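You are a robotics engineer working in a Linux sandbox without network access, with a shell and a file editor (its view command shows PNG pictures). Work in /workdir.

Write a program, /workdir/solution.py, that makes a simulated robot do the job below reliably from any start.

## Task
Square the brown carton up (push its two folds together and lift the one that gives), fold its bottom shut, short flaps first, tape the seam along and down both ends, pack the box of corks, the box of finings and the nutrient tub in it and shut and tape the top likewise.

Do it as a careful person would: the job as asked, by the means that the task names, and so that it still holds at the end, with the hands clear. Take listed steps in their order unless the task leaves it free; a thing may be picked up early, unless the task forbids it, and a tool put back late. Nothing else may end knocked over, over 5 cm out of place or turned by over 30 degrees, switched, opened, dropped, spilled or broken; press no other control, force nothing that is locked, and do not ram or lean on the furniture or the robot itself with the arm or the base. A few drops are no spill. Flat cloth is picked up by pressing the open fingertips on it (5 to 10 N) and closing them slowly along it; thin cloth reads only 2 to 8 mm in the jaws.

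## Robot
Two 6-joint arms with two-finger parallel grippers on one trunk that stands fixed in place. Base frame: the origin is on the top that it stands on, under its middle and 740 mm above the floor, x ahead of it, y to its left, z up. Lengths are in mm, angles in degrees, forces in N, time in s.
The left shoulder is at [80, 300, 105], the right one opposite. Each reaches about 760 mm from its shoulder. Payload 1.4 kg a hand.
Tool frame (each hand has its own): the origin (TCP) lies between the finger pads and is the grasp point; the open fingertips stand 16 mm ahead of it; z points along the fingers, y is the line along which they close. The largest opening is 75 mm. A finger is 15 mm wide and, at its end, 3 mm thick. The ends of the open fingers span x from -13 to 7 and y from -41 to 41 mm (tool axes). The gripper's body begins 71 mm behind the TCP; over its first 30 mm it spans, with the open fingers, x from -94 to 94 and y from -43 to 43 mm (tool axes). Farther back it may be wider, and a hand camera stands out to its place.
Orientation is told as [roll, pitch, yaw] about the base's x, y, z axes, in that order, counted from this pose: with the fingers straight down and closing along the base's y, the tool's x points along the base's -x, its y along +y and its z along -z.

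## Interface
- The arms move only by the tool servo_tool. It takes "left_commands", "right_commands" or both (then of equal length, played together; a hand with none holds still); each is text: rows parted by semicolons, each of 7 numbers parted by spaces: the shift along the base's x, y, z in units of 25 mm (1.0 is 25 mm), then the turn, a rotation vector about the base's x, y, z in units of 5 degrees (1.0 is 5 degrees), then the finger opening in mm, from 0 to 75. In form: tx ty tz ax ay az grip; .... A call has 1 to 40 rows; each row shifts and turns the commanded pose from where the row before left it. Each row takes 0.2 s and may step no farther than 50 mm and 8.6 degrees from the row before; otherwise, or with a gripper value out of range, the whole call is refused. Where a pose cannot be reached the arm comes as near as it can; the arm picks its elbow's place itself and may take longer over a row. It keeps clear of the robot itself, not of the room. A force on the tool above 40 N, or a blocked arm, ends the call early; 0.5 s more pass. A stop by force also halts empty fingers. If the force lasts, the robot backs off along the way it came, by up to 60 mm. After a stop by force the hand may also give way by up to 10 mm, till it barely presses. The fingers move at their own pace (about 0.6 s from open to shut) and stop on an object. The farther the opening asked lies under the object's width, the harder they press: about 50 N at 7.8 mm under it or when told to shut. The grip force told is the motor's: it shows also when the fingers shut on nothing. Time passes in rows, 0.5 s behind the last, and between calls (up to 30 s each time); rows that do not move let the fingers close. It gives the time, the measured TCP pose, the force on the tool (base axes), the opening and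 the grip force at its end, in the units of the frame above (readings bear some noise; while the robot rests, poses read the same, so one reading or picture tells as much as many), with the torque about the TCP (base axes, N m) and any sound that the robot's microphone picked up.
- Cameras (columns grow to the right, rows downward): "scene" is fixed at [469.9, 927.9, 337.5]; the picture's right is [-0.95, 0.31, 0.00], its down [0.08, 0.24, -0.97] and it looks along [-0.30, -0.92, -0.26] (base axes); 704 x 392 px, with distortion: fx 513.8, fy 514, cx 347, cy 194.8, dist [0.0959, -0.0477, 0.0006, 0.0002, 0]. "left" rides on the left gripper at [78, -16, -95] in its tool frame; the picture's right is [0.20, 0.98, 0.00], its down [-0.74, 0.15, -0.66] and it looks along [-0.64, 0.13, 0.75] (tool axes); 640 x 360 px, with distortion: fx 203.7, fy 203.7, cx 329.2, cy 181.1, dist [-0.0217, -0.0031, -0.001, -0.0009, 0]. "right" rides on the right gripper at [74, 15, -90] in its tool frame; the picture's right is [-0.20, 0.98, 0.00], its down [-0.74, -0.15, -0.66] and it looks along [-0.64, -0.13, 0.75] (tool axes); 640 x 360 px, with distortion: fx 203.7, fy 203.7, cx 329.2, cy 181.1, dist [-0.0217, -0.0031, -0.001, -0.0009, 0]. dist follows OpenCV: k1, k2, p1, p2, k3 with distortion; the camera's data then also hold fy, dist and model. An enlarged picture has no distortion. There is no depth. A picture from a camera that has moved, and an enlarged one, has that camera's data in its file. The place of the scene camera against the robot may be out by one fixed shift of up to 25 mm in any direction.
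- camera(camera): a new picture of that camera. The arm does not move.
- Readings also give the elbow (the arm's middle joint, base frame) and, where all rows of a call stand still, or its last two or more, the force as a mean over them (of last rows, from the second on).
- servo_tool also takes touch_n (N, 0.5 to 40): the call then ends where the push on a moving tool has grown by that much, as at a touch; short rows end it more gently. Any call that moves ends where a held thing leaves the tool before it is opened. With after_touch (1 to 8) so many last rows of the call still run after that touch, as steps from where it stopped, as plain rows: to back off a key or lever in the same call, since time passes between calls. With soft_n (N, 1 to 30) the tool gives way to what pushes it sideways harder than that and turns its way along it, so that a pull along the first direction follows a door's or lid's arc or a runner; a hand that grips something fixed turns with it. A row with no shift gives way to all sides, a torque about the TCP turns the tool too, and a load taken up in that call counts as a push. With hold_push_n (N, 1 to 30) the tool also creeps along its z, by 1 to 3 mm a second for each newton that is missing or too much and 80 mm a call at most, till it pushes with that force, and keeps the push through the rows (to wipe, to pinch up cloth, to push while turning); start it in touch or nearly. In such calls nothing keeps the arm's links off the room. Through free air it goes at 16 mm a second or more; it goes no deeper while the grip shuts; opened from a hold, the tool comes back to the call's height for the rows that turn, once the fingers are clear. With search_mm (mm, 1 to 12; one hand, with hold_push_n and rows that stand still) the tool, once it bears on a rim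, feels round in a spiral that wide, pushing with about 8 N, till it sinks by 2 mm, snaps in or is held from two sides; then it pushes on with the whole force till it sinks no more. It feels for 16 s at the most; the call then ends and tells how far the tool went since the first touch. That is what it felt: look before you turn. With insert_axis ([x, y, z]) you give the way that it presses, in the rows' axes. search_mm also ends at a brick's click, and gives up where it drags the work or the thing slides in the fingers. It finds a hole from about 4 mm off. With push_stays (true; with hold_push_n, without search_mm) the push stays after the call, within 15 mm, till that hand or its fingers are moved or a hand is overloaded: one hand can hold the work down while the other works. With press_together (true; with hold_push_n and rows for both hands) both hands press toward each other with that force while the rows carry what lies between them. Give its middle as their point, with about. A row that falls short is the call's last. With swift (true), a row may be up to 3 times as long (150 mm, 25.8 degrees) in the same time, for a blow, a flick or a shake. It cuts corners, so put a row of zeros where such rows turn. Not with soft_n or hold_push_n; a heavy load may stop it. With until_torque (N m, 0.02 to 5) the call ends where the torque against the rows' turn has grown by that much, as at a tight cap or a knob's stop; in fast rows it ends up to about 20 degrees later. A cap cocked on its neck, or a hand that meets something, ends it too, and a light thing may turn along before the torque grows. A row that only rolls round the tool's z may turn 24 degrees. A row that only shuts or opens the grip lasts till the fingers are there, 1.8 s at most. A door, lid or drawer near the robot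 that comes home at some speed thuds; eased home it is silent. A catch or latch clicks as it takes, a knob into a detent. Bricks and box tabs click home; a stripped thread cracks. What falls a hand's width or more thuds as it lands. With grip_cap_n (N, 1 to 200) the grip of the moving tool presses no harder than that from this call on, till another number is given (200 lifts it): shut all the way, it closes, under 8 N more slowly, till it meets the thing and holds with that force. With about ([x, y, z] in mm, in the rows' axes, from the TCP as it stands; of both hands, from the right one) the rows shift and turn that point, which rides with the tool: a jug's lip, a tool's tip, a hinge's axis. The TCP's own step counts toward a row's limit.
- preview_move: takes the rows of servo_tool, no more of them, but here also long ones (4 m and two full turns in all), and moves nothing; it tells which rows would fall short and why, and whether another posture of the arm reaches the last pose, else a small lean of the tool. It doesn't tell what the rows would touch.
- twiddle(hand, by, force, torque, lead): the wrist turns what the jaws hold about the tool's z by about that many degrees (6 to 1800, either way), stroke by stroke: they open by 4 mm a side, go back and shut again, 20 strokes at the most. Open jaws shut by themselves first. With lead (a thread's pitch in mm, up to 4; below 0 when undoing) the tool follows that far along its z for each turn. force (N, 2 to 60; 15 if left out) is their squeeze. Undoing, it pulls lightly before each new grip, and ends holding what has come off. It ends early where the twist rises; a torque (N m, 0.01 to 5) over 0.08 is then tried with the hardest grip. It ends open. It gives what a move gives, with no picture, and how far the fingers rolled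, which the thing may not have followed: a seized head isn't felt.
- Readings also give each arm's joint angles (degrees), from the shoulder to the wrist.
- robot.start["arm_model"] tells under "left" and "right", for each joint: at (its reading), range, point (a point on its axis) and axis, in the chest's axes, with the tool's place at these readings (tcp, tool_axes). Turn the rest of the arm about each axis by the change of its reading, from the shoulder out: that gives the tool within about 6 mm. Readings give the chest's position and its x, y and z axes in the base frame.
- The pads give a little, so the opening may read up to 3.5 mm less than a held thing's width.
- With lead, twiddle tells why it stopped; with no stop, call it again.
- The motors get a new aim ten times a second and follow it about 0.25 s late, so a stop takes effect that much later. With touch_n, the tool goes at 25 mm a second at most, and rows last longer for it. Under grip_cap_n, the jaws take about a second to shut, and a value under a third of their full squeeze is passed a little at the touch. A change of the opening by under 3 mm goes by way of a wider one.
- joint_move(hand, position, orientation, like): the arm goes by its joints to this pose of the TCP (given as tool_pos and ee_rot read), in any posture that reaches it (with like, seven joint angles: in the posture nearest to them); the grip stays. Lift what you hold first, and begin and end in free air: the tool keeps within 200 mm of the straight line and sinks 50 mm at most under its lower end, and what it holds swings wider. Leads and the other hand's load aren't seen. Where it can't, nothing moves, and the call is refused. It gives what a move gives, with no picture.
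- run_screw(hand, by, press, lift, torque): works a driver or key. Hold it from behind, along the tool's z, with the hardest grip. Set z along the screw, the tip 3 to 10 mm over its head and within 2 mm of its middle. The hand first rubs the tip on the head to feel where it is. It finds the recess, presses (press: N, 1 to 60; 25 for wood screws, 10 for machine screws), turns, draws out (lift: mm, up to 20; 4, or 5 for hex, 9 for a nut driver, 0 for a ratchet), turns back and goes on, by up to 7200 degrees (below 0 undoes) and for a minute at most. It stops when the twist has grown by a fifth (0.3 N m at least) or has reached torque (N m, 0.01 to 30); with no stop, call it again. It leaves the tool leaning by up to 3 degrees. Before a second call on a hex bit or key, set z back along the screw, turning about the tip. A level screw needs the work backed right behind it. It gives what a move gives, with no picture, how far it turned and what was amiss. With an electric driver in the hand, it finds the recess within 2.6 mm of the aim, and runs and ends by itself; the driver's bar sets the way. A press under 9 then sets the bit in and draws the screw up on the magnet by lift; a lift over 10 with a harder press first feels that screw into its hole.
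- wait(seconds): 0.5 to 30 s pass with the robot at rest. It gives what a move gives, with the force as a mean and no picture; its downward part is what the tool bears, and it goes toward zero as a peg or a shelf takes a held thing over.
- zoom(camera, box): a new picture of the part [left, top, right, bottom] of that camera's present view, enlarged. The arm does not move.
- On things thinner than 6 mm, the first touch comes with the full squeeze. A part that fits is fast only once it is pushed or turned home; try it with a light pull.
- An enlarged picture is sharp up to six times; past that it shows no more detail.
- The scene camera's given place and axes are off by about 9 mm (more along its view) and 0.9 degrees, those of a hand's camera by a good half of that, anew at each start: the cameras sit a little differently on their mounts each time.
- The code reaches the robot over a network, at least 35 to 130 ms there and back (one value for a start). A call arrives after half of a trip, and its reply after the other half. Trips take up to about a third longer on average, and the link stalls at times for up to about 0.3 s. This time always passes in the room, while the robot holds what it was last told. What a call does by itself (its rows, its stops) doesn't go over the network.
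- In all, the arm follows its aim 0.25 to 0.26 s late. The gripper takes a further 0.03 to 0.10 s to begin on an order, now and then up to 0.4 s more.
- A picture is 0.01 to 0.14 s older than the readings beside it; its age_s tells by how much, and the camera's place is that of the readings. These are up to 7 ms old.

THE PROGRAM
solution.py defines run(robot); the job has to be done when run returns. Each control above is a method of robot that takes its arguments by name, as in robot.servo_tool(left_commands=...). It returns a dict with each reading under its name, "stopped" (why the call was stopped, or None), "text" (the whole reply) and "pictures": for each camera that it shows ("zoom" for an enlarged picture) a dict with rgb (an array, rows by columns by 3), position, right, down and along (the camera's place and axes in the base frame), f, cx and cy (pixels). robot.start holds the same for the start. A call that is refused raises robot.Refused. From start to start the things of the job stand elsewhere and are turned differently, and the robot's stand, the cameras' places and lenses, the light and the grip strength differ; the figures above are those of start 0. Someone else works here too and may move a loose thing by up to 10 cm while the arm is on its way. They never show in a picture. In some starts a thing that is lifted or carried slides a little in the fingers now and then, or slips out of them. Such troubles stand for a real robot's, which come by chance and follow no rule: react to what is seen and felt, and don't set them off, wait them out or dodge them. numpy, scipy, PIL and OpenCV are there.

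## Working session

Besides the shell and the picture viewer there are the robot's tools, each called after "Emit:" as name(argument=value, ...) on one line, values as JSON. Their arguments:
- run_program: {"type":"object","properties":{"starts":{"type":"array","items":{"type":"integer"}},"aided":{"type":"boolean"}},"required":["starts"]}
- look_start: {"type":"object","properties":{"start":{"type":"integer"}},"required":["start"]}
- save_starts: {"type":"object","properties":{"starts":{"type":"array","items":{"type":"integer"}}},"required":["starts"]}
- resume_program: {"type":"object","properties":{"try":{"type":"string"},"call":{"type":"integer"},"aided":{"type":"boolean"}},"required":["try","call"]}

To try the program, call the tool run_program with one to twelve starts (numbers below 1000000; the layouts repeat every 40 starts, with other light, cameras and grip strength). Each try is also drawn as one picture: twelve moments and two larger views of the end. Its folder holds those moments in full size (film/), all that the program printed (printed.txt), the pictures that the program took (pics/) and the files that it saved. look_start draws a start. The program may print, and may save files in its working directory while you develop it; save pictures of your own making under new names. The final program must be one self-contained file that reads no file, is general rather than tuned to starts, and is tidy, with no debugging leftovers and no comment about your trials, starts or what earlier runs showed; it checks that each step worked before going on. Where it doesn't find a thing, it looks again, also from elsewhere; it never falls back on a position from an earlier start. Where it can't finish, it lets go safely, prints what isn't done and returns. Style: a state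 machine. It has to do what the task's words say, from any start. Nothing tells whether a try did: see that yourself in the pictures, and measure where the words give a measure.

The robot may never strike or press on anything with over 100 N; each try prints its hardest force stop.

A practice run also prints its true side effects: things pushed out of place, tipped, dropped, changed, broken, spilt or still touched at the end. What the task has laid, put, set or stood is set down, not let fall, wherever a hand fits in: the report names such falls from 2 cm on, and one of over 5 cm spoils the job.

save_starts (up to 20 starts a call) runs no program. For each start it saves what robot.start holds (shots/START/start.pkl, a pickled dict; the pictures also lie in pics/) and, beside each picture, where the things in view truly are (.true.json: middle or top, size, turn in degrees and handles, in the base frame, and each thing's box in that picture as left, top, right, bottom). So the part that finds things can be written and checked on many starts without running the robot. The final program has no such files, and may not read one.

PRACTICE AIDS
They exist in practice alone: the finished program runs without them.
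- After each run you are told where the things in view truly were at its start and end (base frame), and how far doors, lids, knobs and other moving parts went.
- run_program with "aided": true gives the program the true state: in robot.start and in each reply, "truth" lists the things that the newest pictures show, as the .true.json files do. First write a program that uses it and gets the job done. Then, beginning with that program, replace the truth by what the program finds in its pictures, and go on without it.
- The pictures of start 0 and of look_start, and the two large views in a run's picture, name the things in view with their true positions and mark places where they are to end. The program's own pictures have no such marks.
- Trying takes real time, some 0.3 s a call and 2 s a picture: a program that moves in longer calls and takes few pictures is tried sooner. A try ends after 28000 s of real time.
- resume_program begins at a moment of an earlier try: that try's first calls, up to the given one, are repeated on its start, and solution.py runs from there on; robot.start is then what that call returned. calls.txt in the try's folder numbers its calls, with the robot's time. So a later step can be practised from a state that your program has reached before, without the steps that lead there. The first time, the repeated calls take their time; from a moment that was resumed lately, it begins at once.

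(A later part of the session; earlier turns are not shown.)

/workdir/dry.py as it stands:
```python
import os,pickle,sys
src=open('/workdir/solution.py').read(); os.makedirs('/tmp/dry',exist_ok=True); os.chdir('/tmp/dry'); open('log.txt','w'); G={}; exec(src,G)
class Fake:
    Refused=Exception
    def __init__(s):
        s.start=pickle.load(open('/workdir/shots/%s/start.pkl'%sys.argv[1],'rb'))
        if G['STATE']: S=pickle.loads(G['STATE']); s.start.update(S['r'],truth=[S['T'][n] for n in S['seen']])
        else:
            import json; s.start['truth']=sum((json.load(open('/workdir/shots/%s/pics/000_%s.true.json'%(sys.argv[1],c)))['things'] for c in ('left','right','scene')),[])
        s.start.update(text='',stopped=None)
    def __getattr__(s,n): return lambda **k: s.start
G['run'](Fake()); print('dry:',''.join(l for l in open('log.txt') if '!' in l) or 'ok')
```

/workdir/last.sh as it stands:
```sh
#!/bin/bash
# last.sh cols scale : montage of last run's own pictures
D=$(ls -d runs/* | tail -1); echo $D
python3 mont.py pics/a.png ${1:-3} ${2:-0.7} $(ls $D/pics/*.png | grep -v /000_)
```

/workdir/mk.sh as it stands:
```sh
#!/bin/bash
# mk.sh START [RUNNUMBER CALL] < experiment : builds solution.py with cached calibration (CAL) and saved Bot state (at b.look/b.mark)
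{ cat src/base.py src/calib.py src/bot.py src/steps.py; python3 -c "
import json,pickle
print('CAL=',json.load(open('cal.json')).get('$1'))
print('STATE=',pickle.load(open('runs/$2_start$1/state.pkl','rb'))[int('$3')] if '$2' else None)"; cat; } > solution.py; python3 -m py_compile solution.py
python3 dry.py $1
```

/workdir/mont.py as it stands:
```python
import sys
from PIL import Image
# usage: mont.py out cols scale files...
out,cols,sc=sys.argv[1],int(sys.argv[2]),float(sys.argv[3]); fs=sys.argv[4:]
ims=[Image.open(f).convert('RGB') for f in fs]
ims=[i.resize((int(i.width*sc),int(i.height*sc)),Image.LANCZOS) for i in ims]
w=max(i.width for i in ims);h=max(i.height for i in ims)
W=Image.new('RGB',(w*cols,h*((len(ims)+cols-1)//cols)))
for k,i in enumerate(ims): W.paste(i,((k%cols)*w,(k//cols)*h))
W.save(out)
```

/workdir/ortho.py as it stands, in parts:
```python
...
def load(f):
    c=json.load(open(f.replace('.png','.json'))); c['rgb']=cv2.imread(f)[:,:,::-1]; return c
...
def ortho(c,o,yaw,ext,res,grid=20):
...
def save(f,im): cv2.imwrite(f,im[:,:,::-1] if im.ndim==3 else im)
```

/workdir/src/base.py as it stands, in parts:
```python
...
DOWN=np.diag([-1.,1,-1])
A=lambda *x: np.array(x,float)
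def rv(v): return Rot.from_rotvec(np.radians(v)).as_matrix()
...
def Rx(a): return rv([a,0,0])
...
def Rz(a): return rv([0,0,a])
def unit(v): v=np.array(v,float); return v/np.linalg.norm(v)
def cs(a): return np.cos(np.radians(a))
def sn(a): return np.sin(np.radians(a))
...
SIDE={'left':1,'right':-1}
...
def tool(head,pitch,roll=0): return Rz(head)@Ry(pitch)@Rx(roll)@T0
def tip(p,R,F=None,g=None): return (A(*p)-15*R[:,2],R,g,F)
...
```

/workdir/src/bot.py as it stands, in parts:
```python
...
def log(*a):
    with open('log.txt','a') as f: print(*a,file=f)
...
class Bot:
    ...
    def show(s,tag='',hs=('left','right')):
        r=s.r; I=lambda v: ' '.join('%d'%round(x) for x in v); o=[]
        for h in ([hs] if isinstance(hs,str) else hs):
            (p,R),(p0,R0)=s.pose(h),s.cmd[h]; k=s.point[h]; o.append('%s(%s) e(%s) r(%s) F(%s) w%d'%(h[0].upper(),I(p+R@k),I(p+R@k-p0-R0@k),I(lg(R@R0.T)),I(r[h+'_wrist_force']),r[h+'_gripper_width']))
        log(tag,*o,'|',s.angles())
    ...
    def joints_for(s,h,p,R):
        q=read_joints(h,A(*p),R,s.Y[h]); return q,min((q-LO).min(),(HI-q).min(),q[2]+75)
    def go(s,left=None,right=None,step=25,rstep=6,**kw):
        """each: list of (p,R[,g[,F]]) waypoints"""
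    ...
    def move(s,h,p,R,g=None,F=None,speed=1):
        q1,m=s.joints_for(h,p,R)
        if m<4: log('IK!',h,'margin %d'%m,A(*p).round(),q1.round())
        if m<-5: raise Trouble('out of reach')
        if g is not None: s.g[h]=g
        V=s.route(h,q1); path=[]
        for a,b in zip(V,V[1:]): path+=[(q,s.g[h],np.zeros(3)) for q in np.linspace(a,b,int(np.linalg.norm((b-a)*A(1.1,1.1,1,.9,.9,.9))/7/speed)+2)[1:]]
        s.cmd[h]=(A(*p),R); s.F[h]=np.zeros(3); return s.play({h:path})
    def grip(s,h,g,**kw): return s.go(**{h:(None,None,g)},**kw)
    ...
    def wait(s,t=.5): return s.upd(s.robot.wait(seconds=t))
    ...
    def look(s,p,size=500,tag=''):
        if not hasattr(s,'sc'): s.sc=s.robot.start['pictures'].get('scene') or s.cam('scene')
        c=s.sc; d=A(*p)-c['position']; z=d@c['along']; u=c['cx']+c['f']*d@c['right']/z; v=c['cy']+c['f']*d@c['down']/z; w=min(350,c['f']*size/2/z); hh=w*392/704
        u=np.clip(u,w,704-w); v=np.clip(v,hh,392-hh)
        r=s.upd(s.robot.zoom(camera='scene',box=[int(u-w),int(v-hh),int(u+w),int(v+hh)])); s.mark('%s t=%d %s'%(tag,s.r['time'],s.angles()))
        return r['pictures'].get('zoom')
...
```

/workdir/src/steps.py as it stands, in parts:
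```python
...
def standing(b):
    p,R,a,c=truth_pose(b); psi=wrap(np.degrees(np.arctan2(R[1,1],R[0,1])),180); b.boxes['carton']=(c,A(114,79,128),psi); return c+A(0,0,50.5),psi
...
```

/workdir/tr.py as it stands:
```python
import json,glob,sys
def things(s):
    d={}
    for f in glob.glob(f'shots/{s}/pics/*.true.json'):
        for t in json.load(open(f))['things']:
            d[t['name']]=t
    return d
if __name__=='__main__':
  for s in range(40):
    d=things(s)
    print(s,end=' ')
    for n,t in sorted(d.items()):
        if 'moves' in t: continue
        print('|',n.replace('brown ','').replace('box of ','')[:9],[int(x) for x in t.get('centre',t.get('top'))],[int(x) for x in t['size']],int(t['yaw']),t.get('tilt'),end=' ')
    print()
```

View /workdir/start0/pics/000_scene.png

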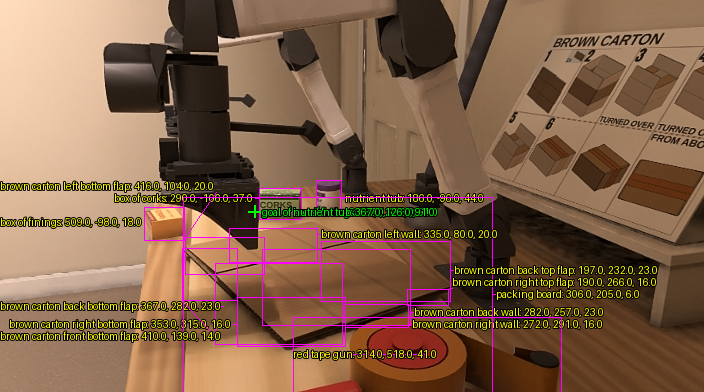

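View /workdir/pics/a.png

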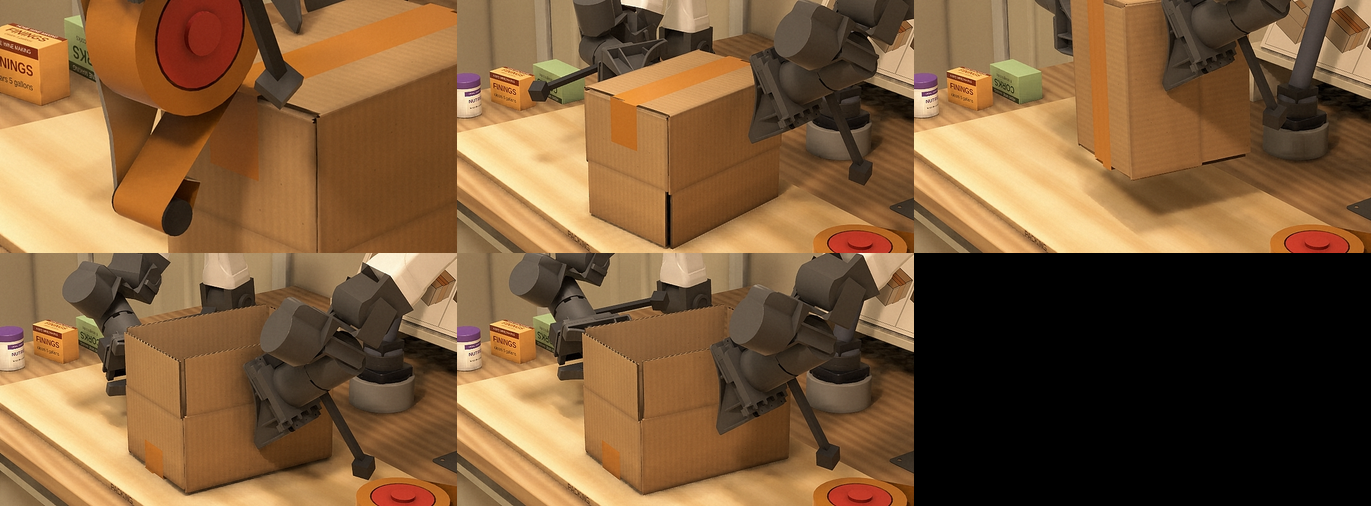

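```bash
cd /workdir
python3 tr.py | sed 's/| inside[^|]*//' | cut -c1-330 | sed 's/\[[0-9]*, [0-9]*, [0-9]*\] \(-*[0-9]* \)/\1/g' | head -40
cat > t.py <<'E'
from ortho import *
import tr
ims=[]
for s in (0,1,4,5,11,27):
    o=[]
    for cam,ext in (('right',(-100,700,-900,0)),('left',(-100,700,0,900))):
        import pickle
        c=pickle.load(open(f'shots/{s}/start.pkl','rb'))['pictures'][cam]
        o.append(ortho(c,(0,0,0),0,ext,3,100))
    ims.append(np.vstack(o[::-1]))
save('pics/a.png',np.hstack(ims))
E
python3 t.py
```

```text
0 | corks [290, -106, 37] -18 0 | finings [509, -98, 18] 102 90 | carton [325, 113, 14] 107 0 | carton in [367, 126, 91] [208, 138] 107 None | nutrient  [186, -96, 44] 87 0 | packing b [306, 205, 6] 88 0 | red tape  [314, 518, 41] -177 0 
1 | corks [273, -126, 37] 155 0 | finings [447, -68, 40] 170 0 | carton [297, 96, 14] 96 0 | carton in [341, 101, 91] [208, 138] 96 None | nutrient  [385, -186, 44] -158 0 | packing b [303, 201, 6] 90 0 | red tape  [300, 514, 41] -175 0 
2 | corks [189, -103, 37] -40 0 | finings [342, -148, 40] -92 0 | carton in [400, 173, 91] [208, 138] 89 None | nutrient  [310, -45, 44] 88 0 | packing b [336, 248, 6] 89 0 | red tape  [335, 561, 41] -176 0 
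3 | corks [243, -228, 37] 163 0 | finings [372, -369, 40] 73 0 | carton [282, -45, 14] 93 0 | carton in [327, -43, 91] [208, 138] 93 None | nutrient  [288, -348, 44] 116 0 | packing b [328, 0, 6] 91 0 | red tape  [321, 313, 41] -174 0 
4 | corks [195, -210, 37] -132 0 | finings [321, -211, 40] -127 0 | carton [351, 89, 14] 88 0 | carton in [396, 87, 91] [208, 138] 88 None | nutrient  [272, -82, 44] 13 0 | packing b [334, 165, 6] 88 0 | red tape  [344, 478, 41] -177 0 
5 | finings [345, -98, 40] -74 0 | carton [342, 143, 14] 89 0 | carton in [387, 143, 91] [208, 138] 89 None | nutrient  [465, -60, 44] 5 0 | packing b [323, 219, 6] 89 0 | red tape  [324, 531, 41] -176 0 
6 | corks [189, -83, 37] -74 0 | finings [452, 32, 40] 44 0 | carton in [280, 111, 91] [208, 138] 69 None | nutrient  [403, -114, 44] -30 0 | packing b [330, 205, 6] 88 0 | red tape  [336, 518, 41] -177 0 
7 | corks [289, -248, 37] 57 0 | carton [361, 81, 14] 163 0 | carton in [375, 123, 91] [208, 138] 163 None | nutrient  [290, -102, 44] 178 0 | packing b [331, 140, 6] 87 0 | red tape  [342, 453, 41] -178 0 
8 | corks [221, -16, 37] 28 0 | finings [82, -17, 18] -84 90 | carton [331, 157, 14] 87 0 | carton in [375, 154, 91] [208, 138] 87 None | nutrient  [219, -147, 44] 99 0 | packing b [315, 233, 6] 87 0 | red tape  [331, 545, 41] -178 0 
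9 | corks [510, -173, 31] 88 19 | carton [370, 43, 14] 85 0 | carton in [414, 39, 91] [208, 138] 85 None | nutrient  [391, -195, 44] 150 0 | packing b [330, 182, 6] 89 0 | red tape  [332, 495, 41] -176 0 
10 | corks [264, -85, 37] 166 0 | finings [129, -108, 36] 47 13 | carton [315, 70, 14] 82 0 | carton in [359, 64, 91] [208, 138] 82 None | nutrient  [350, -195, 44] -117 0 | packing b [321, 135, 6] 89 0 | red tape  [325, 448, 41] -176 0 
11 | corks [232, -215, 37] -86 0 | finings [322, -229, 40] 103 0 | carton [348, -25, 14] 89 0 | carton in [392, -26, 91] [208, 138] 89 None | nutrient  [421, -181, 44] -148 0 | packing b [329, 50, 6] 89 0 | red tape  [329, 363, 41] -176 0 
12 | corks [228, -151, 37] 61 0 | finings [461, -101, 40] 75 0 | carton [355, 131, 14] 92 0 | carton in [400, 132, 91] [208, 138] 92 None | nutrient  [460, -21, 44] -88 0 | packing b [333, 205, 6] 92 0 | red tape  [320, 518, 41] -173 0 
13 | corks [253, -170, 37] 36 0 | finings [369, -122, 40] -115 0 | carton [299, 114, 14] 103 0 | carton in [342, 124, 91] [208, 138] 103 None | nutrient  [204, -75, 44] 177 0 | packing b [339, 206, 6] 90 0 | red tape  [333, 519, 41] -175 0 
14 | corks [239, -222, 37] 116 0 | finings [517, -118, 28] 90 0 | carton in [348, 111, 91] [208, 138] -173 None | nutrient  [343, -174, 44] -165 0 | packing b [323, 162, 6] 91 0 | red tape  [312, 475, 41] -174 0 
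15 | corks [177, -31, 37] 95 0 | finings [291, -190, 40] -125 0 | carton [354, 86, 14] 89 0 | carton in [399, 85, 91] [208, 138] 89 None | nutrient  [183, -118, 44] -93 0 | packing b [335, 161, 6] 89 0 | red tape  [334, 474, 41] -176 0 
16 | corks [188, -179, 37] -32 0 | finings [315, -173, 40] 98 0 | carton in [388, 200, 91] [208, 138] 166 None | nutrient  [478, -104, 44] -39 0 | packing b [337, 151, 6] 88 0 | red tape  [346, 463, 41] -177 0 
17 | corks [179, -60, 37] -19 0 | finings [210, -172, 40] -86 0 | carton [334, 120, 14] 89 0 | carton in [378, 119, 91] [208, 138] 89 None | nutrient  [401, -148, 44] -68 0 | packing b [315, 196, 6] 89 0 | red tape  [319, 508, 41] -176 0 
18 | corks [177, -52, 37] 1 0 | finings [459, -10, 40] 175 0 | carton [350, 131, 14] 92 0 | carton in [395, 133, 91] [208, 138] 92 None | nutrient  [486, -93, 44] 147 0 | packing b [327, 205, 6] 92 0 | red tape  [310, 517, 41] -173 0 
19 | corks [380, -130, 37] 83 0 | finings [147, -72, 35] -132 11 | carton in [397, 194, 91] [208, 138] 91 None | nutrient  [352, 27, 44] 7 0 | packing b [331, 267, 6] 91 0 | red tape  [319, 580, 41] -174 0 
20 | corks [219, -157, 37] -14 0 | finings [367, -122, 40] -139 0 | carton [358, 138, 14] 90 0 | carton in [403, 138, 91] [208, 138] 90 None | nutrient  [476, -125, 44] -170 0 | packing b [338, 213, 6] 90 0 | red tape  [333, 526, 41] -175 0 
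21 | corks [191, -104, 37] -84 0 | finings [382, -165, 40] 77 0 | carton [313, 109, 14] 96 0 | carton in [358, 114, 91] [208, 138] 96 None | nutrient  [457, -58, 44] -86 0 | packing b [339, 186, 6] 89 0 | red tape  [339, 499, 41] -176 0 
22 | corks [242, -93, 37] 157 0 | finings [323, -16, 40] -13 0 | carton in [395, 172, 91] [208, 138] 88 None | nutrient  [384, -88, 44] -88 0 | packing b [333, 249, 6] 88 0 
23 | corks [439, -79, 37] 73 0 | finings [230, -95, 40] -54 0 | carton [336, 109, 14] 87 0 | carton in [380, 107, 91] [208, 138] 87 None | nutrient  [267, -194, 44] -168 0 | packing b [339, 203, 6] 88 0 | red tape  [346, 516, 41] -177 0 
24 | corks [162, -140, 37] -103 0 | finings [446, -161, 40] 107 0 | carton [356, 102, 14] 96 0 | carton in [400, 107, 91] [208, 138] 96 None | nutrient  [372, -136, 44] 10 0 | packing b [311, 189, 6] 89 0 | red tape  [313, 502, 41] -176 0 
25 | corks [167, -142, 36] 149 13 | finings [318, -142, 40] 77 0 | carton [326, 65, 14] 102 0 | carton in [370, 74, 91] [208, 138] 102 None | nutrient  [399, -149, 44] 153 0 | packing b [333, 170, 6] 91 0 | red tape  [322, 483, 41] -174 0 
26 | corks [175, -180, 37] -135 0 | finings [93, -55, 18] -99 90 | carton [348, 120, 14] 88 0 | carton in [393, 118, 91] [208, 138] 88 None | nutrient  [320, -69, 44] 122 0 | packing b [331, 196, 6] 88 0 | red tape  [340, 508, 41] -177 0 
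27 | corks [175, -182, 37] -99 0 | finings [264, -317, 40] 128 0 | carton [304, -32, 14] 74 0 | carton in [346, -45, 91] [208, 138] 74 None | nutrient  [433, -301, 44] 147 0 | packing b [329, 35, 6] 89 0 | red tape  [330, 347, 41] -176 0 
28 | corks [137, -61, 33] -103 15 | finings [253, -18, 40] 164 0 | carton [345, 141, 14] 89 0 | carton in [390, 140, 91] [208, 138] 89 None | nutrient  [450, -23, 44] -5 0 | packing b [327, 216, 6] 89 0 
29 | corks [117, -53, 30] -99 15 | finings [386, -103, 40] 46 0 | carton [336, 192, 14] 90 0 | carton in [380, 192, 91] [208, 138] 90 None | nutrient  [173, 105, 44] -7 0 | packing b [315, 266, 6] 90 0 | red tape  [310, 579, 41] -175 0 
30 | corks [180, -114, 37] -135 0 | finings [370, -57, 40] 170 0 | carton [356, 163, 14] 91 0 | carton in [400, 164, 91] [208, 138] 91 None | nutrient  [438, -131, 44] -148 0 | packing b [334, 237, 6] 91 0 | red tape  [324, 550, 41] -174 0 
31 | corks [212, -121, 37] 110 0 | finings [307, -154, 40] 18 0 | carton [326, 77, 14] 90 0 | carton in [370, 77, 91] [208, 138] 90 None | nutrient  [459, -146, 44] 126 0 | packing b [326, 215, 6] 90 0 | red tape  [325, 527, 41] -175 0 
32 | corks [220, -69, 37] -166 0 | finings [271, -209, 40] -100 0 | carton [348, 84, 14] 91 0 | carton in [393, 85, 91] [208, 138] 91 None | nutrient  [456, -94, 44] 101 0 | packing b [327, 159, 6] 91 0 | red tape  [319, 471, 41] -174 0 
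33 | corks [213, -135, 37] -168 0 | finings [330, -266, 40] 91 0 | carton [339, 55, 14] 90 0 | carton in [384, 54, 91] [208, 138] 90 None | nutrient  [433, -224, 44] -13 0 | packing b [320, 130, 6] 90 0 | red tape  [319, 443, 41] -175 0 
34 | corks [225, -70, 37] -8 0 | finings [288, -183, 40] 44 0 | carton [358, 85, 14] 90 0 | carton in [402, 85, 91] [208, 138] 90 None | nutrient  [448, -125, 44] -95 0 | packing b [295, 195, 6] 89 0 | red tape  [298, 508, 41] -176 0 
35 | corks [225, -147, 37] 73 0 | finings [372, -139, 40] 95 0 | carton in [337, 164, 91] [208, 138] 57 None | nutrient  [98, 11, 24] -92 89 | packing b [338, 243, 6] 88 0 
36 | corks [170, -238, 37] 160 0 | finings [406, -373, 40] -115 0 | carton [394, -49, 14] 87 0 | carton in [439, -51, 91] [208, 138] 87 None | nutrient  [222, -404, 44] -22 0 | red tape  [341, 300, 41] -178 0 
37 | corks [372, -169, 37] -176 0 | finings [350, -272, 40] 170 0 | carton [341, -15, 14] 91 0 | carton in [385, -15, 91] [208, 138] 91 None | nutrient  [441, -267, 44] 15 0 | packing b [319, 59, 6] 91 0 | red tape  [310, 372, 41] -174 0 
38 | corks [353, -77, 37] 176 0 | finings [125, -111, 18] 97 90 | carton in [383, 103, 91] [208, 138] 76 None | nutrient  [475, -180, 44] -153 0 | packing b [333, 193, 6] 91 0 | red tape  [321, 506, 41] -174 0 
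39 | corks [169, -11, 37] -35 0 | finings [300, -116, 40] -164 0 | carton [321, 147, 14] 88 0 | carton in [366, 145, 91] [208, 138] 88 None | nutrient  [516, -104, 24] 88 90 | packing b [305, 222, 6] 88 0 | red tape  [314, 535, 41] -177 0 
```

View /workdir/pics/a.png

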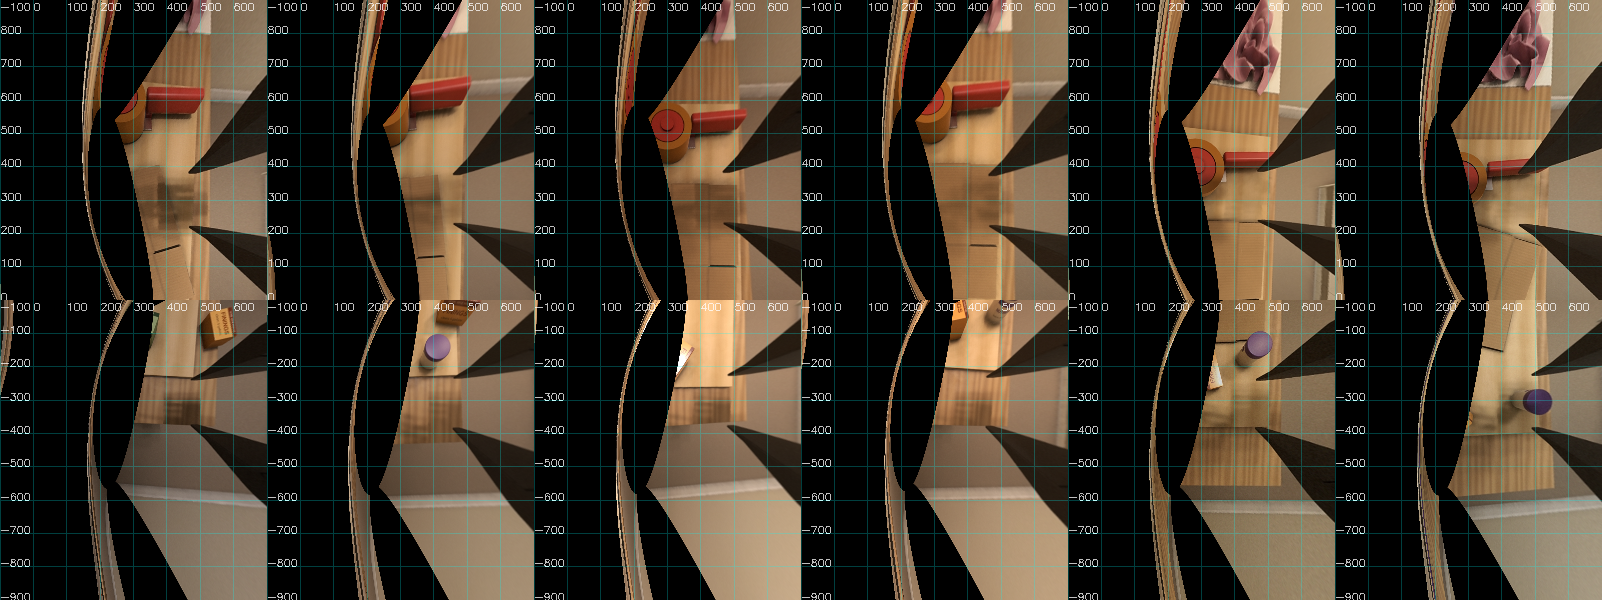

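```bash
cd /workdir
grep "== call" runs/039_start11/log.txt | cut -c1-200
cat >> src/steps.py <<'E'
def lean(b,h,p,R,k=A(0,0,0)):
    """pose with tool point k at p, leaned toward the shoulder as far as reach demands"""
    d=A(*p)-A(60,300*SIDE[h],0); ax=unit((d[1],-d[0],0))
    for a in range(0,60,2):
        S=rv(a*ax)@R
        if b.joints_for(h,p-S@k,S)[1]>6: break
    return p-S@k,S
def pack(b,n,C,psi):
    t=b.T[n]; c=A(*t['centre']); H,wd,off={'nutrient tub':(64,50,0),'box of corks':(50,48,20),'box of finings':(55,36,12)}[n]
    R=Rz(-90 if 'tub' in n else t['yaw']%180-180)@DOWN; k=A(off,0,H/2-5); p=c-R@k
    b.move('right',p+A(0,0,70),R,70); b.go(right=(p,R),step=15,hold=1); b.grip('right',0,grip_cap_n=25); b.show('grip','right')
    b.go(right=(p+A(0,0,90),R)); b.held['right']=[(*k,50)]
    Q=Rz(psi); W=lambda x,y,z: A(*C[:2],0)+Q@A(x,y,z); D=Q@DOWN
    at=lambda x,y,z,tilt=0: lean(b,'right',W(x,y,z),Q@Rx(tilt)@DOWN)
    up=lean(b,'right',W(-35,0,189+H/2+35),D,k); b.move('right',*up); b.show('up','right')
    if 'tub' in n: w=[at(-50,-5,210),at(-55,0,160),at(-70,-5,125),at(-78,-12,92)]
    elif 'corks' in n: w=[at(-15,-5,200,15),at(-12,15,165,18),at(-5,20,135,22),at(10,24,110,26),at(10,26,85,26),at(2,26,75,26)]
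    else: w=[at(-15,-5,200),at(-12,0,150),at(12,-8,115),at(14,-12,80),at(2,-12,73)]
    b.go(right=w,step=15,rstep=4,hold=1); b.show('down','right'); b.look(W(0,0,120),450)
    b.grip('right',wd+(20 if 'corks' in n else 12),grip_cap_n=200); b.held['right']=None
    b.go(right=w[-2::-1]+[up],step=20,rstep=5); b.cam('right'); log(n,[(( A(*b.T[m]['centre'])-W(0,0,0))@Q,b.T[m]['yaw'],b.T[m]['tilt']) for m in b.seen if m==n]); b.show()
E
./mk.sh 11 039 $(grep "== call" runs/039_start11/log.txt | sed -n 2p | awk '{print $3}') <<'E'
def main(b):
    def both(c,psi,roll,out,f,hd=0,pt=0,lp=30):
        Q=Rz(psi); return dict(left=tip(c+Q@A(0,79+out+7*sn(lp),0),tool(-75,lp),Q@A(0,-f,0),0),right=tip(c+Q@A(0,-79-out-26*sn(pt),0),tool(psi+90+hd,pt,roll),Q@A(0,f,0),50))
    def run(w,**k): b.go(**{h:[x[h] for x in w] for h in SIDE},**k); b.show()
    c1=A(335,40,205)
    run([both(c1,-8,r,0,7) for r in (30,60,90)],rstep=6,hold=1)
    c2=A(330,40,70)
    run([both(c2+A(0,0,50),2,90,0,7,0,20,35),both(c2,10,90,0,7,0,26,35)],step=10,hold=1)
    run([both(c2,10,90,0,0,0,26,35),both(c2+A(0,0,20),10,90,30,0,-10,26,35)],step=10); b.look(c2,600)
    b.move('left',A(300,260,200),tool(-40,60))
    C,psi=standing(b); log(C,psi); b.boxes['carton']=(A(*C[:2],100),A(114,79,90),psi)
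    for n,c,y in (('box of corks',(222,-473,25),-88),('box of finings',(308,-479,27.5),104),('nutrient tub',(394,-480,32),0)): log(b.T[n]['centre'],b.T[n]['yaw'])
    for n in ('nutrient tub','box of corks','box of finings'): pack(b,n,C,psi)
    b.look(C,500)
E
```

```text
== call 198  t=506 bb=90 C(314 126 139) y-168 t90 fb=90 I(329 51 183) y-168 lb=90 lw=87
== call 202  t=515 bb=90 C(342 119 201) y-101 t95 fb=90 I(377 37 195) y-101 lb=89 lw=87 rb=89
== call 205  t=523 bb=90 C(327 122 67) y-6 t91 fb=90 lb=89 lw=87
== call 207  t=525 bb=90 C(327 123 64) y-6 t90 fb=90 lb=89 lw=87
dry: IK! right margin 1 [ 394. -480.  149.] [-35.  29. -28.  87.   2.  53.]
```

Emit:
resume_program(try="039_start11", call=202, aided=true)

```text
start 11: the program ran to its end; ended at 597 s after 36 calls; force stops 0; side effects: none; picture: runs/040_start11/film.png
truly, at the start (base frame, mm): brown carton middle [348.0, -25.0, 14.0], turned 89.0 degrees; box of corks middle [232.0, -215.0, 37.0], turned -86.0 degrees; brown carton inside top [392.0, -26.0, 91.0], turned 89.0 degrees; box of finings middle [322.0, -229.0, 40.0], turned 103.0 degrees; nutrient tub middle [421.0, -181.0, 44.0], turned -148.0 degrees; red tape gun middle [329.0, 363.0, 41.0], turned -176.0 degrees; brown carton right bottom flap middle [435.0, 159.0, 16.0], turned to -0.0 degrees (shut 90.0, open 0.0); brown carton right wall middle [350.0, 160.0, 16.0], turned to 2.0 degrees (shut 90.0, open 0.0); brown carton back wall middle [350.0, 125.0, 23.0], turned to 178.0 degrees (shut 90.0, open 0.0); brown carton back bottom flap middle [438.0, 124.0, 23.0], turned to 0.0 degrees (shut 90.0, open 0.0); brown carton back top flap middle [261.0, 126.0, 23.0], turned to 0.0 degrees (shut 90.0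, open 0.0); brown carton left bottom flap middle [432.0, -61.0, 20.0], turned to 0.0 degrees (shut 90.0, open 0.0); brown carton left wall middle [347.0, -60.0, 20.0], turned to 2.0 degrees (shut 90.0, open 0.0); packing board middle [329.0, 50.0, 6.0], turned 89.0 degrees; brown carton left top flap middle [262.0, -59.0, 20.0], turned to 0.0 degrees (shut 90.0, open 0.0); brown carton front bottom flap middle [436.0, -26.0, 14.0], turned to 0.0 degrees (shut 90.0, open 0.0)
truly, at the end (base frame, mm): brown carton middle [298.0, 118.0, 64.0], turned 11.0 degrees; box of corks middle [286.0, 85.0, 43.0], turned 9.0 degrees; brown carton inside top [313.0, 42.0, 20.0], turned 11.0 degrees; box of finings middle [308.0, 31.0, 45.0], turned -170.0 degrees; nutrient tub middle [237.0, 10.0, 51.0], turned -37.0 degrees; brown carton left top flap middle [206.0, 22.0, 149.0], turned to -0.0 degrees (shut 90.0, open 0.0); brown carton back top flap middle [334.0, -32.0, 153.0], turned to 0.5 degrees (shut 90.0, open 0.0); brown carton front top flap middle [298.0, 117.0, 153.0], turned to 0.4 degrees (shut 90.0, open 0.0); brown carton right top flap middle [426.0, 64.0, 149.0], turned to -0.0 degrees (shut 90.0, open 0.0); red tape gun middle [333.0, 366.0, 41.0], turned -177.0 degrees; brown carton left wall middle [206.0, 22.0, 64.0], turned to 87.5 degrees (shut 90.0, open 0.0); brown carton back wall middle [334.0, -32.0, 64.0], turned to 92.5 degrees (shut 90.0, open 0.0); brown carton right wall middle [426.0, 64.0, 64.0], turned to 87.5 degrees (shut 90.0, open 0.0); brown carton left bottom flap middle [243.0, 30.0, 18.0], turned to 89.8 degrees (shut 90.0, open 0.0); brown carton front bottom flap middle [306.0, 80.0, 14.0], turned to 90.1 degrees (shut 90.0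, open 0.0); brown carton back bottom flap middle [326.0, 6.0, 14.0], turned to 90.2 degrees (shut 90.0, open 0.0)
truly, parts that move: brown carton right bottom flap turns from 90 (shut) to 0 (open) degrees: -0 at the start, -0 to 89.9 on the way, 89.9 at the end; brown carton right wall turns from 90 (shut) to 0 (open) degrees: 2 at the start, 2 to 87.5 on the way, 87.5 at the end; brown carton back wall turns from 90 (shut) to 0 (open) degrees: 178 at the start, 92.5 to 178 on the way, 92.5 at the end; brown carton back bottom flap turns from 90 (shut) to 0 (open) degrees: 0 at the start, 0 to 90.3 on the way, 90.2 at the end; brown carton back top flap turns from 90 (shut) to 0 (open) degrees: 0 at the start, 0 to 0.6 on the way, 0.5 at the end; brown carton left bottom flap turns from 90 (shut) to 0 (open) degrees: 0 at the start, 0 to 89.9 on the way, 89.8 at the end; brown carton left wall turns from 90 (shut) to 0 (open) degrees: 2 at the start, 2 to 87.5 on the way, 87.5 at the end; brown carton left top flap turns from 90 (shut) to 0 (open) degrees: 0 at the start, 0 to 0 on the way, -0 at the end
```

```bash
cd /workdir && D=$(./last.sh 3 0.7); cut -c1-220 $D/log.txt
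```

```text
 L(347 126 204) e(2 2 -2) r(1 1 1) F(-1 5 -2) w0 R(320 -39 205) e(-3 2 0) r(0 1 1) F(-1 -5 3) w49 | bb=90 C(335 120 206) y-8 t95 fb=90 lb=89 lw=87 rb=89
 L(308 129 66) e(-7 5 -6) r(1 3 0) F(-2 8 -1) w0 R(344 -44 80) e(-3 8 9) r(1 2 1) F(-2 -6 2) w49 | bb=90 C(297 119 68) y12 t91 fb=90 I(312 44 21) y12 lb=89 lw=87 rb=89
 L(313 155 95) e(4 1 4) r(0 0 0) F(-1 -1 -3) w0 R(348 -79 89) e(-3 2 -2) r(-1 2 0) F(4 0 0) w49 | bb=90 C(299 118 64) y11 t90 fb=90 I(313 42 20) y11 lb=89 lw=87 rb=89
== call 206  t=525 bb=90 C(299 118 64) y11 t90 fb=90 lw=87 rb=89
[316.5  43.  114.8] 10.77000405875981
[222.0, -473.0, 25.0] -88.0
[308.0, -479.0, 28.0] 104.0
[394.0, -480.0, 32.0] -148.0
grip R(390 -483 41) e(-4 -3 -6) r(0 1 -3) F(-1 1 3) w49 | bb=90 C(299 118 64) y11 t90 fb=90 lw=87 rb=89
IK! right margin 1 [ 394. -480.  149.] [-35.  29. -28.  87.   2.  53.]
up R(270 32 269) e(-8 1 0) r(0 2 -1) F(1 2 1) w49 | bb=90 C(299 118 64) y11 t90 fb=90 lw=87 rb=89
down R(241 19 75) e(-1 2 -5) r(-2 0 -2) F(4 4 0) w49 | bb=90 C(298 118 64) y11 t90 fb=90 lw=87 rb=89
== call 214  t=545 bb=90 C(298 118 64) y11 t90 fb=90 lw=87 rb=89
nutrient tub [(array([-80.5, -14.2,  51. ]), -41.0, 0)]
 L(305 257 196) e(1 1 7) r(0 0 1) F(1 0 0) w0 R(275 32 271) e(-2 2 2) r(0 1 -2) F(-1 0 -1) w62 | bb=90 C(298 118 64) y11 t90 fb=90 I(313 42 20) y11 lb=89 lw=87
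grip R(216 -494 30) e(-7 -1 -3) r(0 2 -2) F(0 0 2) w46 | C(298 118 64) y11 t90 fb=90 I(313 42 20) y11 lb=89 lw=87 rb=89
up R(294 40 254) e(-4 5 -9) r(-2 2 -1) F(0 0 -1) w46 | bb=90 C(298 118 64) y11 t90 fb=90 I(313 42 20) y11 lb=89 lw=87
down R(309 77 60) e(-4 3 -4) r(-1 2 -2) F(4 2 0) w46 | bb=90 C(298 118 64) y11 t90 fb=90 I(313 42 20) y11 lb=89 lw=87 rb=89
== call 224  t=568 bb=90 C(298 118 64) y11 t90 fb=90 I(313 42 20) y11 lb=89 lw=87 rb=89
box of corks [(array([-21.5,  44.8,  43. ]), 5.0, 177)]
 L(305 258 198) e(1 2 8) r(0 0 1) F(0 -1 0) w0 R(296 38 266) e(-3 3 3) r(0 1 -2) F(0 -1 -1) w68 | bb=90 C(298 118 64) y11 t90 fb=90 I(313 42 20) y11 lb=89 lw=87
grip R(304 -490 34) e(-7 0 -4) r(0 1 -2) F(-1 0 2) w35 | C(298 118 64) y11 t90 fb=90 I(313 42 20) y11 lb=89 lw=87 rb=89
up R(287 36 256) e(-4 2 -8) r(-2 2 -1) F(-1 0 1) w35 | bb=90 C(298 118 64) y11 t90 fb=90 I(313 42 20) y11 lb=89 lw=87
down R(319 34 58) e(-2 3 -3) r(-1 0 -2) F(4 5 1) w35 | bb=90 C(298 118 64) y11 t90 fb=90 I(313 42 20) y11 lb=89 lw=87 rb=89
== call 234  t=592 bb=90 C(298 118 64) y11 t90 fb=90 I(313 42 20) y11 lb=89 lw=87 rb=89
box of finings [(array([-10.6, -10.2,  45. ]), -170.0, 3)]
 L(306 258 198) e(1 2 9) r(0 -1 1) F(0 0 -1) w0 R(288 36 266) e(-2 3 2) r(0 1 -2) F(0 0 -1) w47 | bb=90 C(298 118 64) y11 t90 fb=90 I(313 42 20) y11 lb=89 lw=87
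== call 238  t=596 bb=90 C(298 118 64) y11 t90 fb=90 I(313 42 20) y11 lb=89 lw=87
```

View /workdir/pics/a.png

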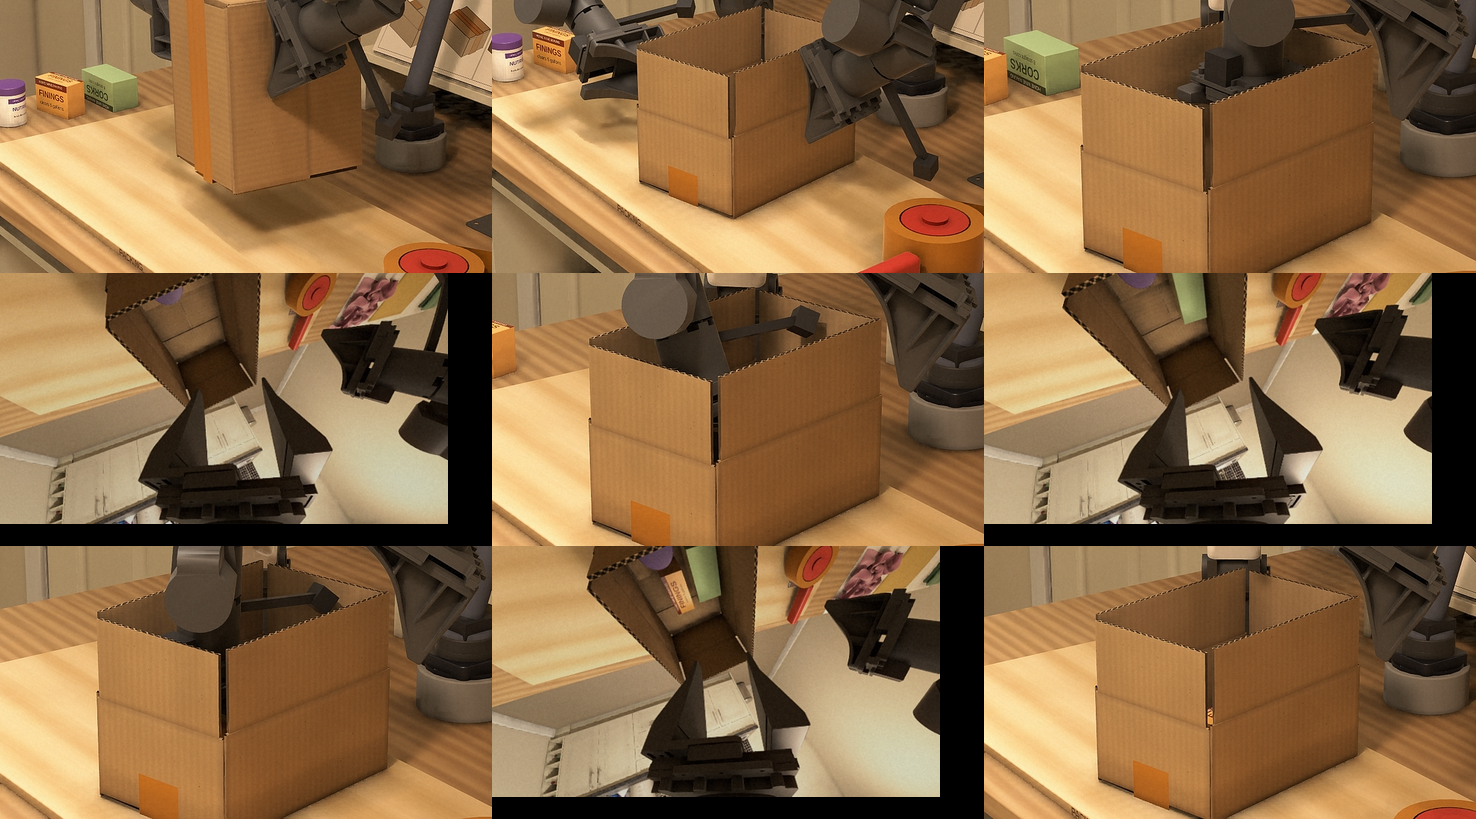

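```bash
cd /workdir; python3 - <<'E'
import pickle,glob
for r in ('017','018','019','020','023'):
  for f in glob.glob(f'runs/{r}_start11/state.pkl'):
    H=pickle.load(open(f,'rb'))
    for k in list(H)[:3]:
        S=pickle.loads(H[k]); t=S['T'].get('box of corks'); print(f,k,t and (t['centre'],t['yaw'],t['tilt']))
E
head -30 runs/020_start11/calls.txt | cut -c1-160; python3 -c "
import tr; print(tr.things(11)['box of corks'])"
```

```text
runs/019_start11/state.pkl 15 ([248.0, -213.0, 36.0], -86.0, 90)
runs/019_start11/state.pkl 21 ([256.0, -237.0, 36.0], -101.0, 90)
runs/019_start11/state.pkl 30 ([256.0, -237.0, 36.0], -101.0, 90)
runs/020_start11/state.pkl 21 ([222.0, -473.0, 25.0], -88.0, 180)
runs/020_start11/state.pkl 26 ([222.0, -473.0, 25.0], -88.0, 180)
runs/020_start11/state.pkl 39 ([222.0, -473.0, 25.0], -88.0, 180)
runs/023_start11/state.pkl 32 ([222.0, -473.0, 25.0], -88.0, 180)
runs/023_start11/state.pkl 48 ([222.0, -473.0, 25.0], -88.0, 180)
runs/023_start11/state.pkl 53 ([222.0, -473.0, 25.0], -88.0, 180)
1 3.4 s servo_tool
2 6.0 s servo_tool
3 9.7 s servo_tool
4 10.7 s servo_tool
5 12.4 s servo_tool
6 15.2 s servo_tool
7 18.6 s servo_tool
8 22.1 s servo_tool
9 23.1 s servo_tool
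10 24.5 s servo_tool
11 27.3 s servo_tool
12 30.1 s servo_tool
13 32.5 s servo_tool
14 33.8 s servo_tool
15 35.2 s servo_tool
16 35.4 s camera
17 38.0 s servo_tool
18 40.7 s servo_tool
19 45.1 s servo_tool
20 46.1 s servo_tool
21 47.5 s servo_tool
22 52.0 s servo_tool
23 53.4 s servo_tool
24 54.4 s servo_tool
25 59.1 s servo_tool
26 59.2 s zoom
27 61.5 s servo_tool
28 63.3 s servo_tool
29 64.6 s servo_tool
30 65.6 s servo_tool
{'name': 'box of corks', 'centre': [232.0, -215.0, 37.0], 'size': [92.0, 48.0, 50.0], 'yaw': -86.0, 'tilt': 0, 'foot_top_z': [12.0, 62.0]}
```

```bash
cd /workdir; ./mk.sh 11 040 238 <<'E'
def main(b):
    C,psi=A(316.5,43,114.8),10.8; Q=Rz(psi); W=lambda *v: C+Q@A(*v)
    far=lambda x,z,pt,f=0: tip(W(x,-5,z),tool(psi+10,pt),A(0,0,-f),0)
    b.move('right',*far(130,100,58)[:3])
    b.go(right=[far(138,58,62),far(122,58,62)],step=12); b.show('hook','right')
    for v in ((100,54,62),(80,42,64),(65,18,66),(60,-5,68,1),(62,-28,70,2),(68,-45,70,3),(76,-55,70,3)):
        b.go(right=far(*v),step=10,hold=1); b.show(str(v),'right')
    b.look(C,450); b.wait(4)
    b.go(right=[far(62,-25,70),far(66,25,66),far(70,100,58)],step=15); b.show('out','right')
    RR=tool(psi+45,33); RL=tool(psi-55,20)
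    def both(a,f,out=0,r=64):
        y=75-r*sn(a)+4*cs(a)+out; z=r*cs(a)+8*sn(a)
        return dict(left=tip(W(30,y+3,z),RL,Q@A(0,-cs(a),-sn(a))*f,0),right=tip(W(55,-y-26,z),RR,Q@A(0,cs(a),-sn(a))*f,60))
    b.move('right',*both(0,0,25)['right'][:3])
    near=lambda x,z,pt,f=0: tip(W(x,10,z),tool(psi-20,pt),A(0,0,-f),0)
    b.move('left',*near(-140,60,35)[:3])
    for v in ((-118,60,35),(-100,56,35),(-85,42,35),(-78,20,35,1),(-80,0,35,3),(-85,-8,35,8)):
        b.go(left=near(*v),step=10,hold=1); b.show(str(v),'left')
    b.look(C,450); b.point['right']=A(0,31,12)
    for a in (0,10,20,30,40,50):
        b.go(right=both(a,min(1+a*.15,3+.03*a))['right'],step=8,hold=1); b.show('%d'%a,'right')
    b.look(C,450)
E
```

```text
dry: IK! right margin -1 [438.  60. 228.] [ 47.  49. -76.  85. -12.  20.]
IK! right margin -1 [446.  61. 186.] [ 45.  53. -76.  84. -10.  20.]
IK! right margin -1 [423.  57. 185.] [ 47.  52. -76.  86. -10.  21.]
```

Emit:
resume_program(try="040_start11", call=238, aided=true)

```text
start 11: the program ran to its end; ended at 600 s after 2 calls; force stops 0; side effects: none; picture: runs/041_start11/film.png
truly, at the start (base frame, mm): brown carton middle [348.0, -25.0, 14.0], turned 89.0 degrees; box of corks middle [232.0, -215.0, 37.0], turned -86.0 degrees; brown carton inside top [392.0, -26.0, 91.0], turned 89.0 degrees; box of finings middle [322.0, -229.0, 40.0], turned 103.0 degrees; nutrient tub middle [421.0, -181.0, 44.0], turned -148.0 degrees; red tape gun middle [329.0, 363.0, 41.0], turned -176.0 degrees; brown carton right bottom flap middle [435.0, 159.0, 16.0], turned to -0.0 degrees (shut 90.0, open 0.0); brown carton right wall middle [350.0, 160.0, 16.0], turned to 2.0 degrees (shut 90.0, open 0.0); brown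 carton back wall middle [350.0, 125.0, 23.0], turned to 178.0 degrees (shut 90.0, open 0.0); brown carton back bottom flap middle [438.0, 124.0, 23.0], turned to 0.0 degrees (shut 90.0, open 0.0); brown carton back top flap middle [261.0, 126.0, 23.0], turned to 0.0 degrees (shut 90.0, open 0.0); brown carton left bottom flap middle [432.0, -61.0, 20.0], turned to 0.0 degrees (shut 90.0, open 0.0); brown carton left wall middle [347.0, -60.0, 20.0], turned to 2.0 degrees (shut 90.0, open 0.0); packing board middle [329.0, 50.0, 6.0], turned 89.0 degrees; brown carton left top flap middle [262.0, -59.0, 20.0], turned to 0.0 degrees (shut 90.0, open 0.0); brown carton front bottom flap middle [436.0, -26.0, 14.0], turned to 0.0 degrees (shut 90.0, open 0.0)
truly, at the end (base frame, mm): brown carton middle [298.0, 118.0, 64.0], turned 11.0 degrees; box of finings middle [308.0, 31.0, 45.0], turned -170.0 degrees; brown carton right top flap middle [426.0, 64.0, 149.0], turned to -0.0 degrees (shut 90.0, open 0.0); brown carton back top flap middle [334.0, -32.0, 153.0], turned to 0.5 degrees (shut 90.0, open 0.0); brown carton front top flap middle [298.0, 117.0, 153.0], turned to 0.4 degrees (shut 90.0, open 0.0); brown carton right wall middle [426.0, 64.0, 64.0], turned to 87.5 degrees (shut 90.0, open 0.0); brown carton back wall middle [334.0, -32.0, 64.0], turned to 92.5 degrees (shut 90.0, open 0.0); red tape gun middle [333.0, 366.0, 41.0], turned -177.0 degrees; brown carton right bottom flap middle [389.0, 55.0, 18.0], turned to 89.9 degrees (shut 90.0, open 0.0); brown carton left top flap middle [206.0, 22.0, 149.0], turned to -0.0 degrees (shut 90.0, open 0.0); brown carton back bottom flap middle [326.0, 6.0, 14.0], turned to 90.2 degrees (shut 90.0, open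 0.0); packing board middle [328.0, 50.0, 6.0], turned 89.0 degrees; brown carton front bottom flap middle [306.0, 80.0, 14.0], turned to 90.1 degrees (shut 90.0, open 0.0); brown carton left wall middle [206.0, 22.0, 64.0], turned to 87.5 degrees (shut 90.0, open 0.0)
truly, parts that move: brown carton right bottom flap turns from 90 (shut) to 0 (open) degrees: -0 at the start, -0 to 89.9 on the way, 89.9 at the end; brown carton right wall turns from 90 (shut) to 0 (open) degrees: 2 at the start, 2 to 87.5 on the way, 87.5 at the end; brown carton back wall turns from 90 (shut) to 0 (open) degrees: 178 at the start, 92.5 to 178 on the way, 92.5 at the end; brown carton back bottom flap turns from 90 (shut) to 0 (open) degrees: 0 at the start, 0 to 90.2 on the way, 90.2 at the end; brown carton back top flap turns from 90 (shut) to 0 (open) degrees: 0 at the start, 0 to 0.5 on the way, 0.5 at the end; brown carton left bottom flap turns from 90 (shut) to 0 (open) degrees: 0 at the start, 0 to 0 on the way, 0 at the end; brown carton left wall turns from 90 (shut) to 0 (open) degrees: 2 at the start, 2 to 87.5 on the way, 87.5 at the end; brown carton left top flap turns from 90 (shut) to 0 (open) degrees: 0 at the start, 0 to 0 on the way, -0 at the end
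```

```bash
cd /workdir && D=$(./last.sh 3 0.7); sed 's/[bflr]b=[0-9]* *//g; s/I([^)]*) y[-0-9]*//' $D/log.txt | cut -c1-200
```

```text
IK! right margin -1 [438.  60. 228.] [ 47.  49. -76.  85. -12.  20.]
   >> right hand out of reach, approached as far as the arm can: row 8 (row 8: joint 4 at its end (1 is at the shoulder); short by 9.0 mm and 2.0 degrees)
TROUBLE! stopped
 L(306 258 199) e(1 2 9) r(0 -1 1) F(0 0 -1) w0 R(420 46 203) e(0 0 0) r(0 0 0) F(-1 0 0) w0 | C(298 118 64) y11 t90  rw=87
== call 240  t=599 C(298 118 64) y11 t90  rw=87
```

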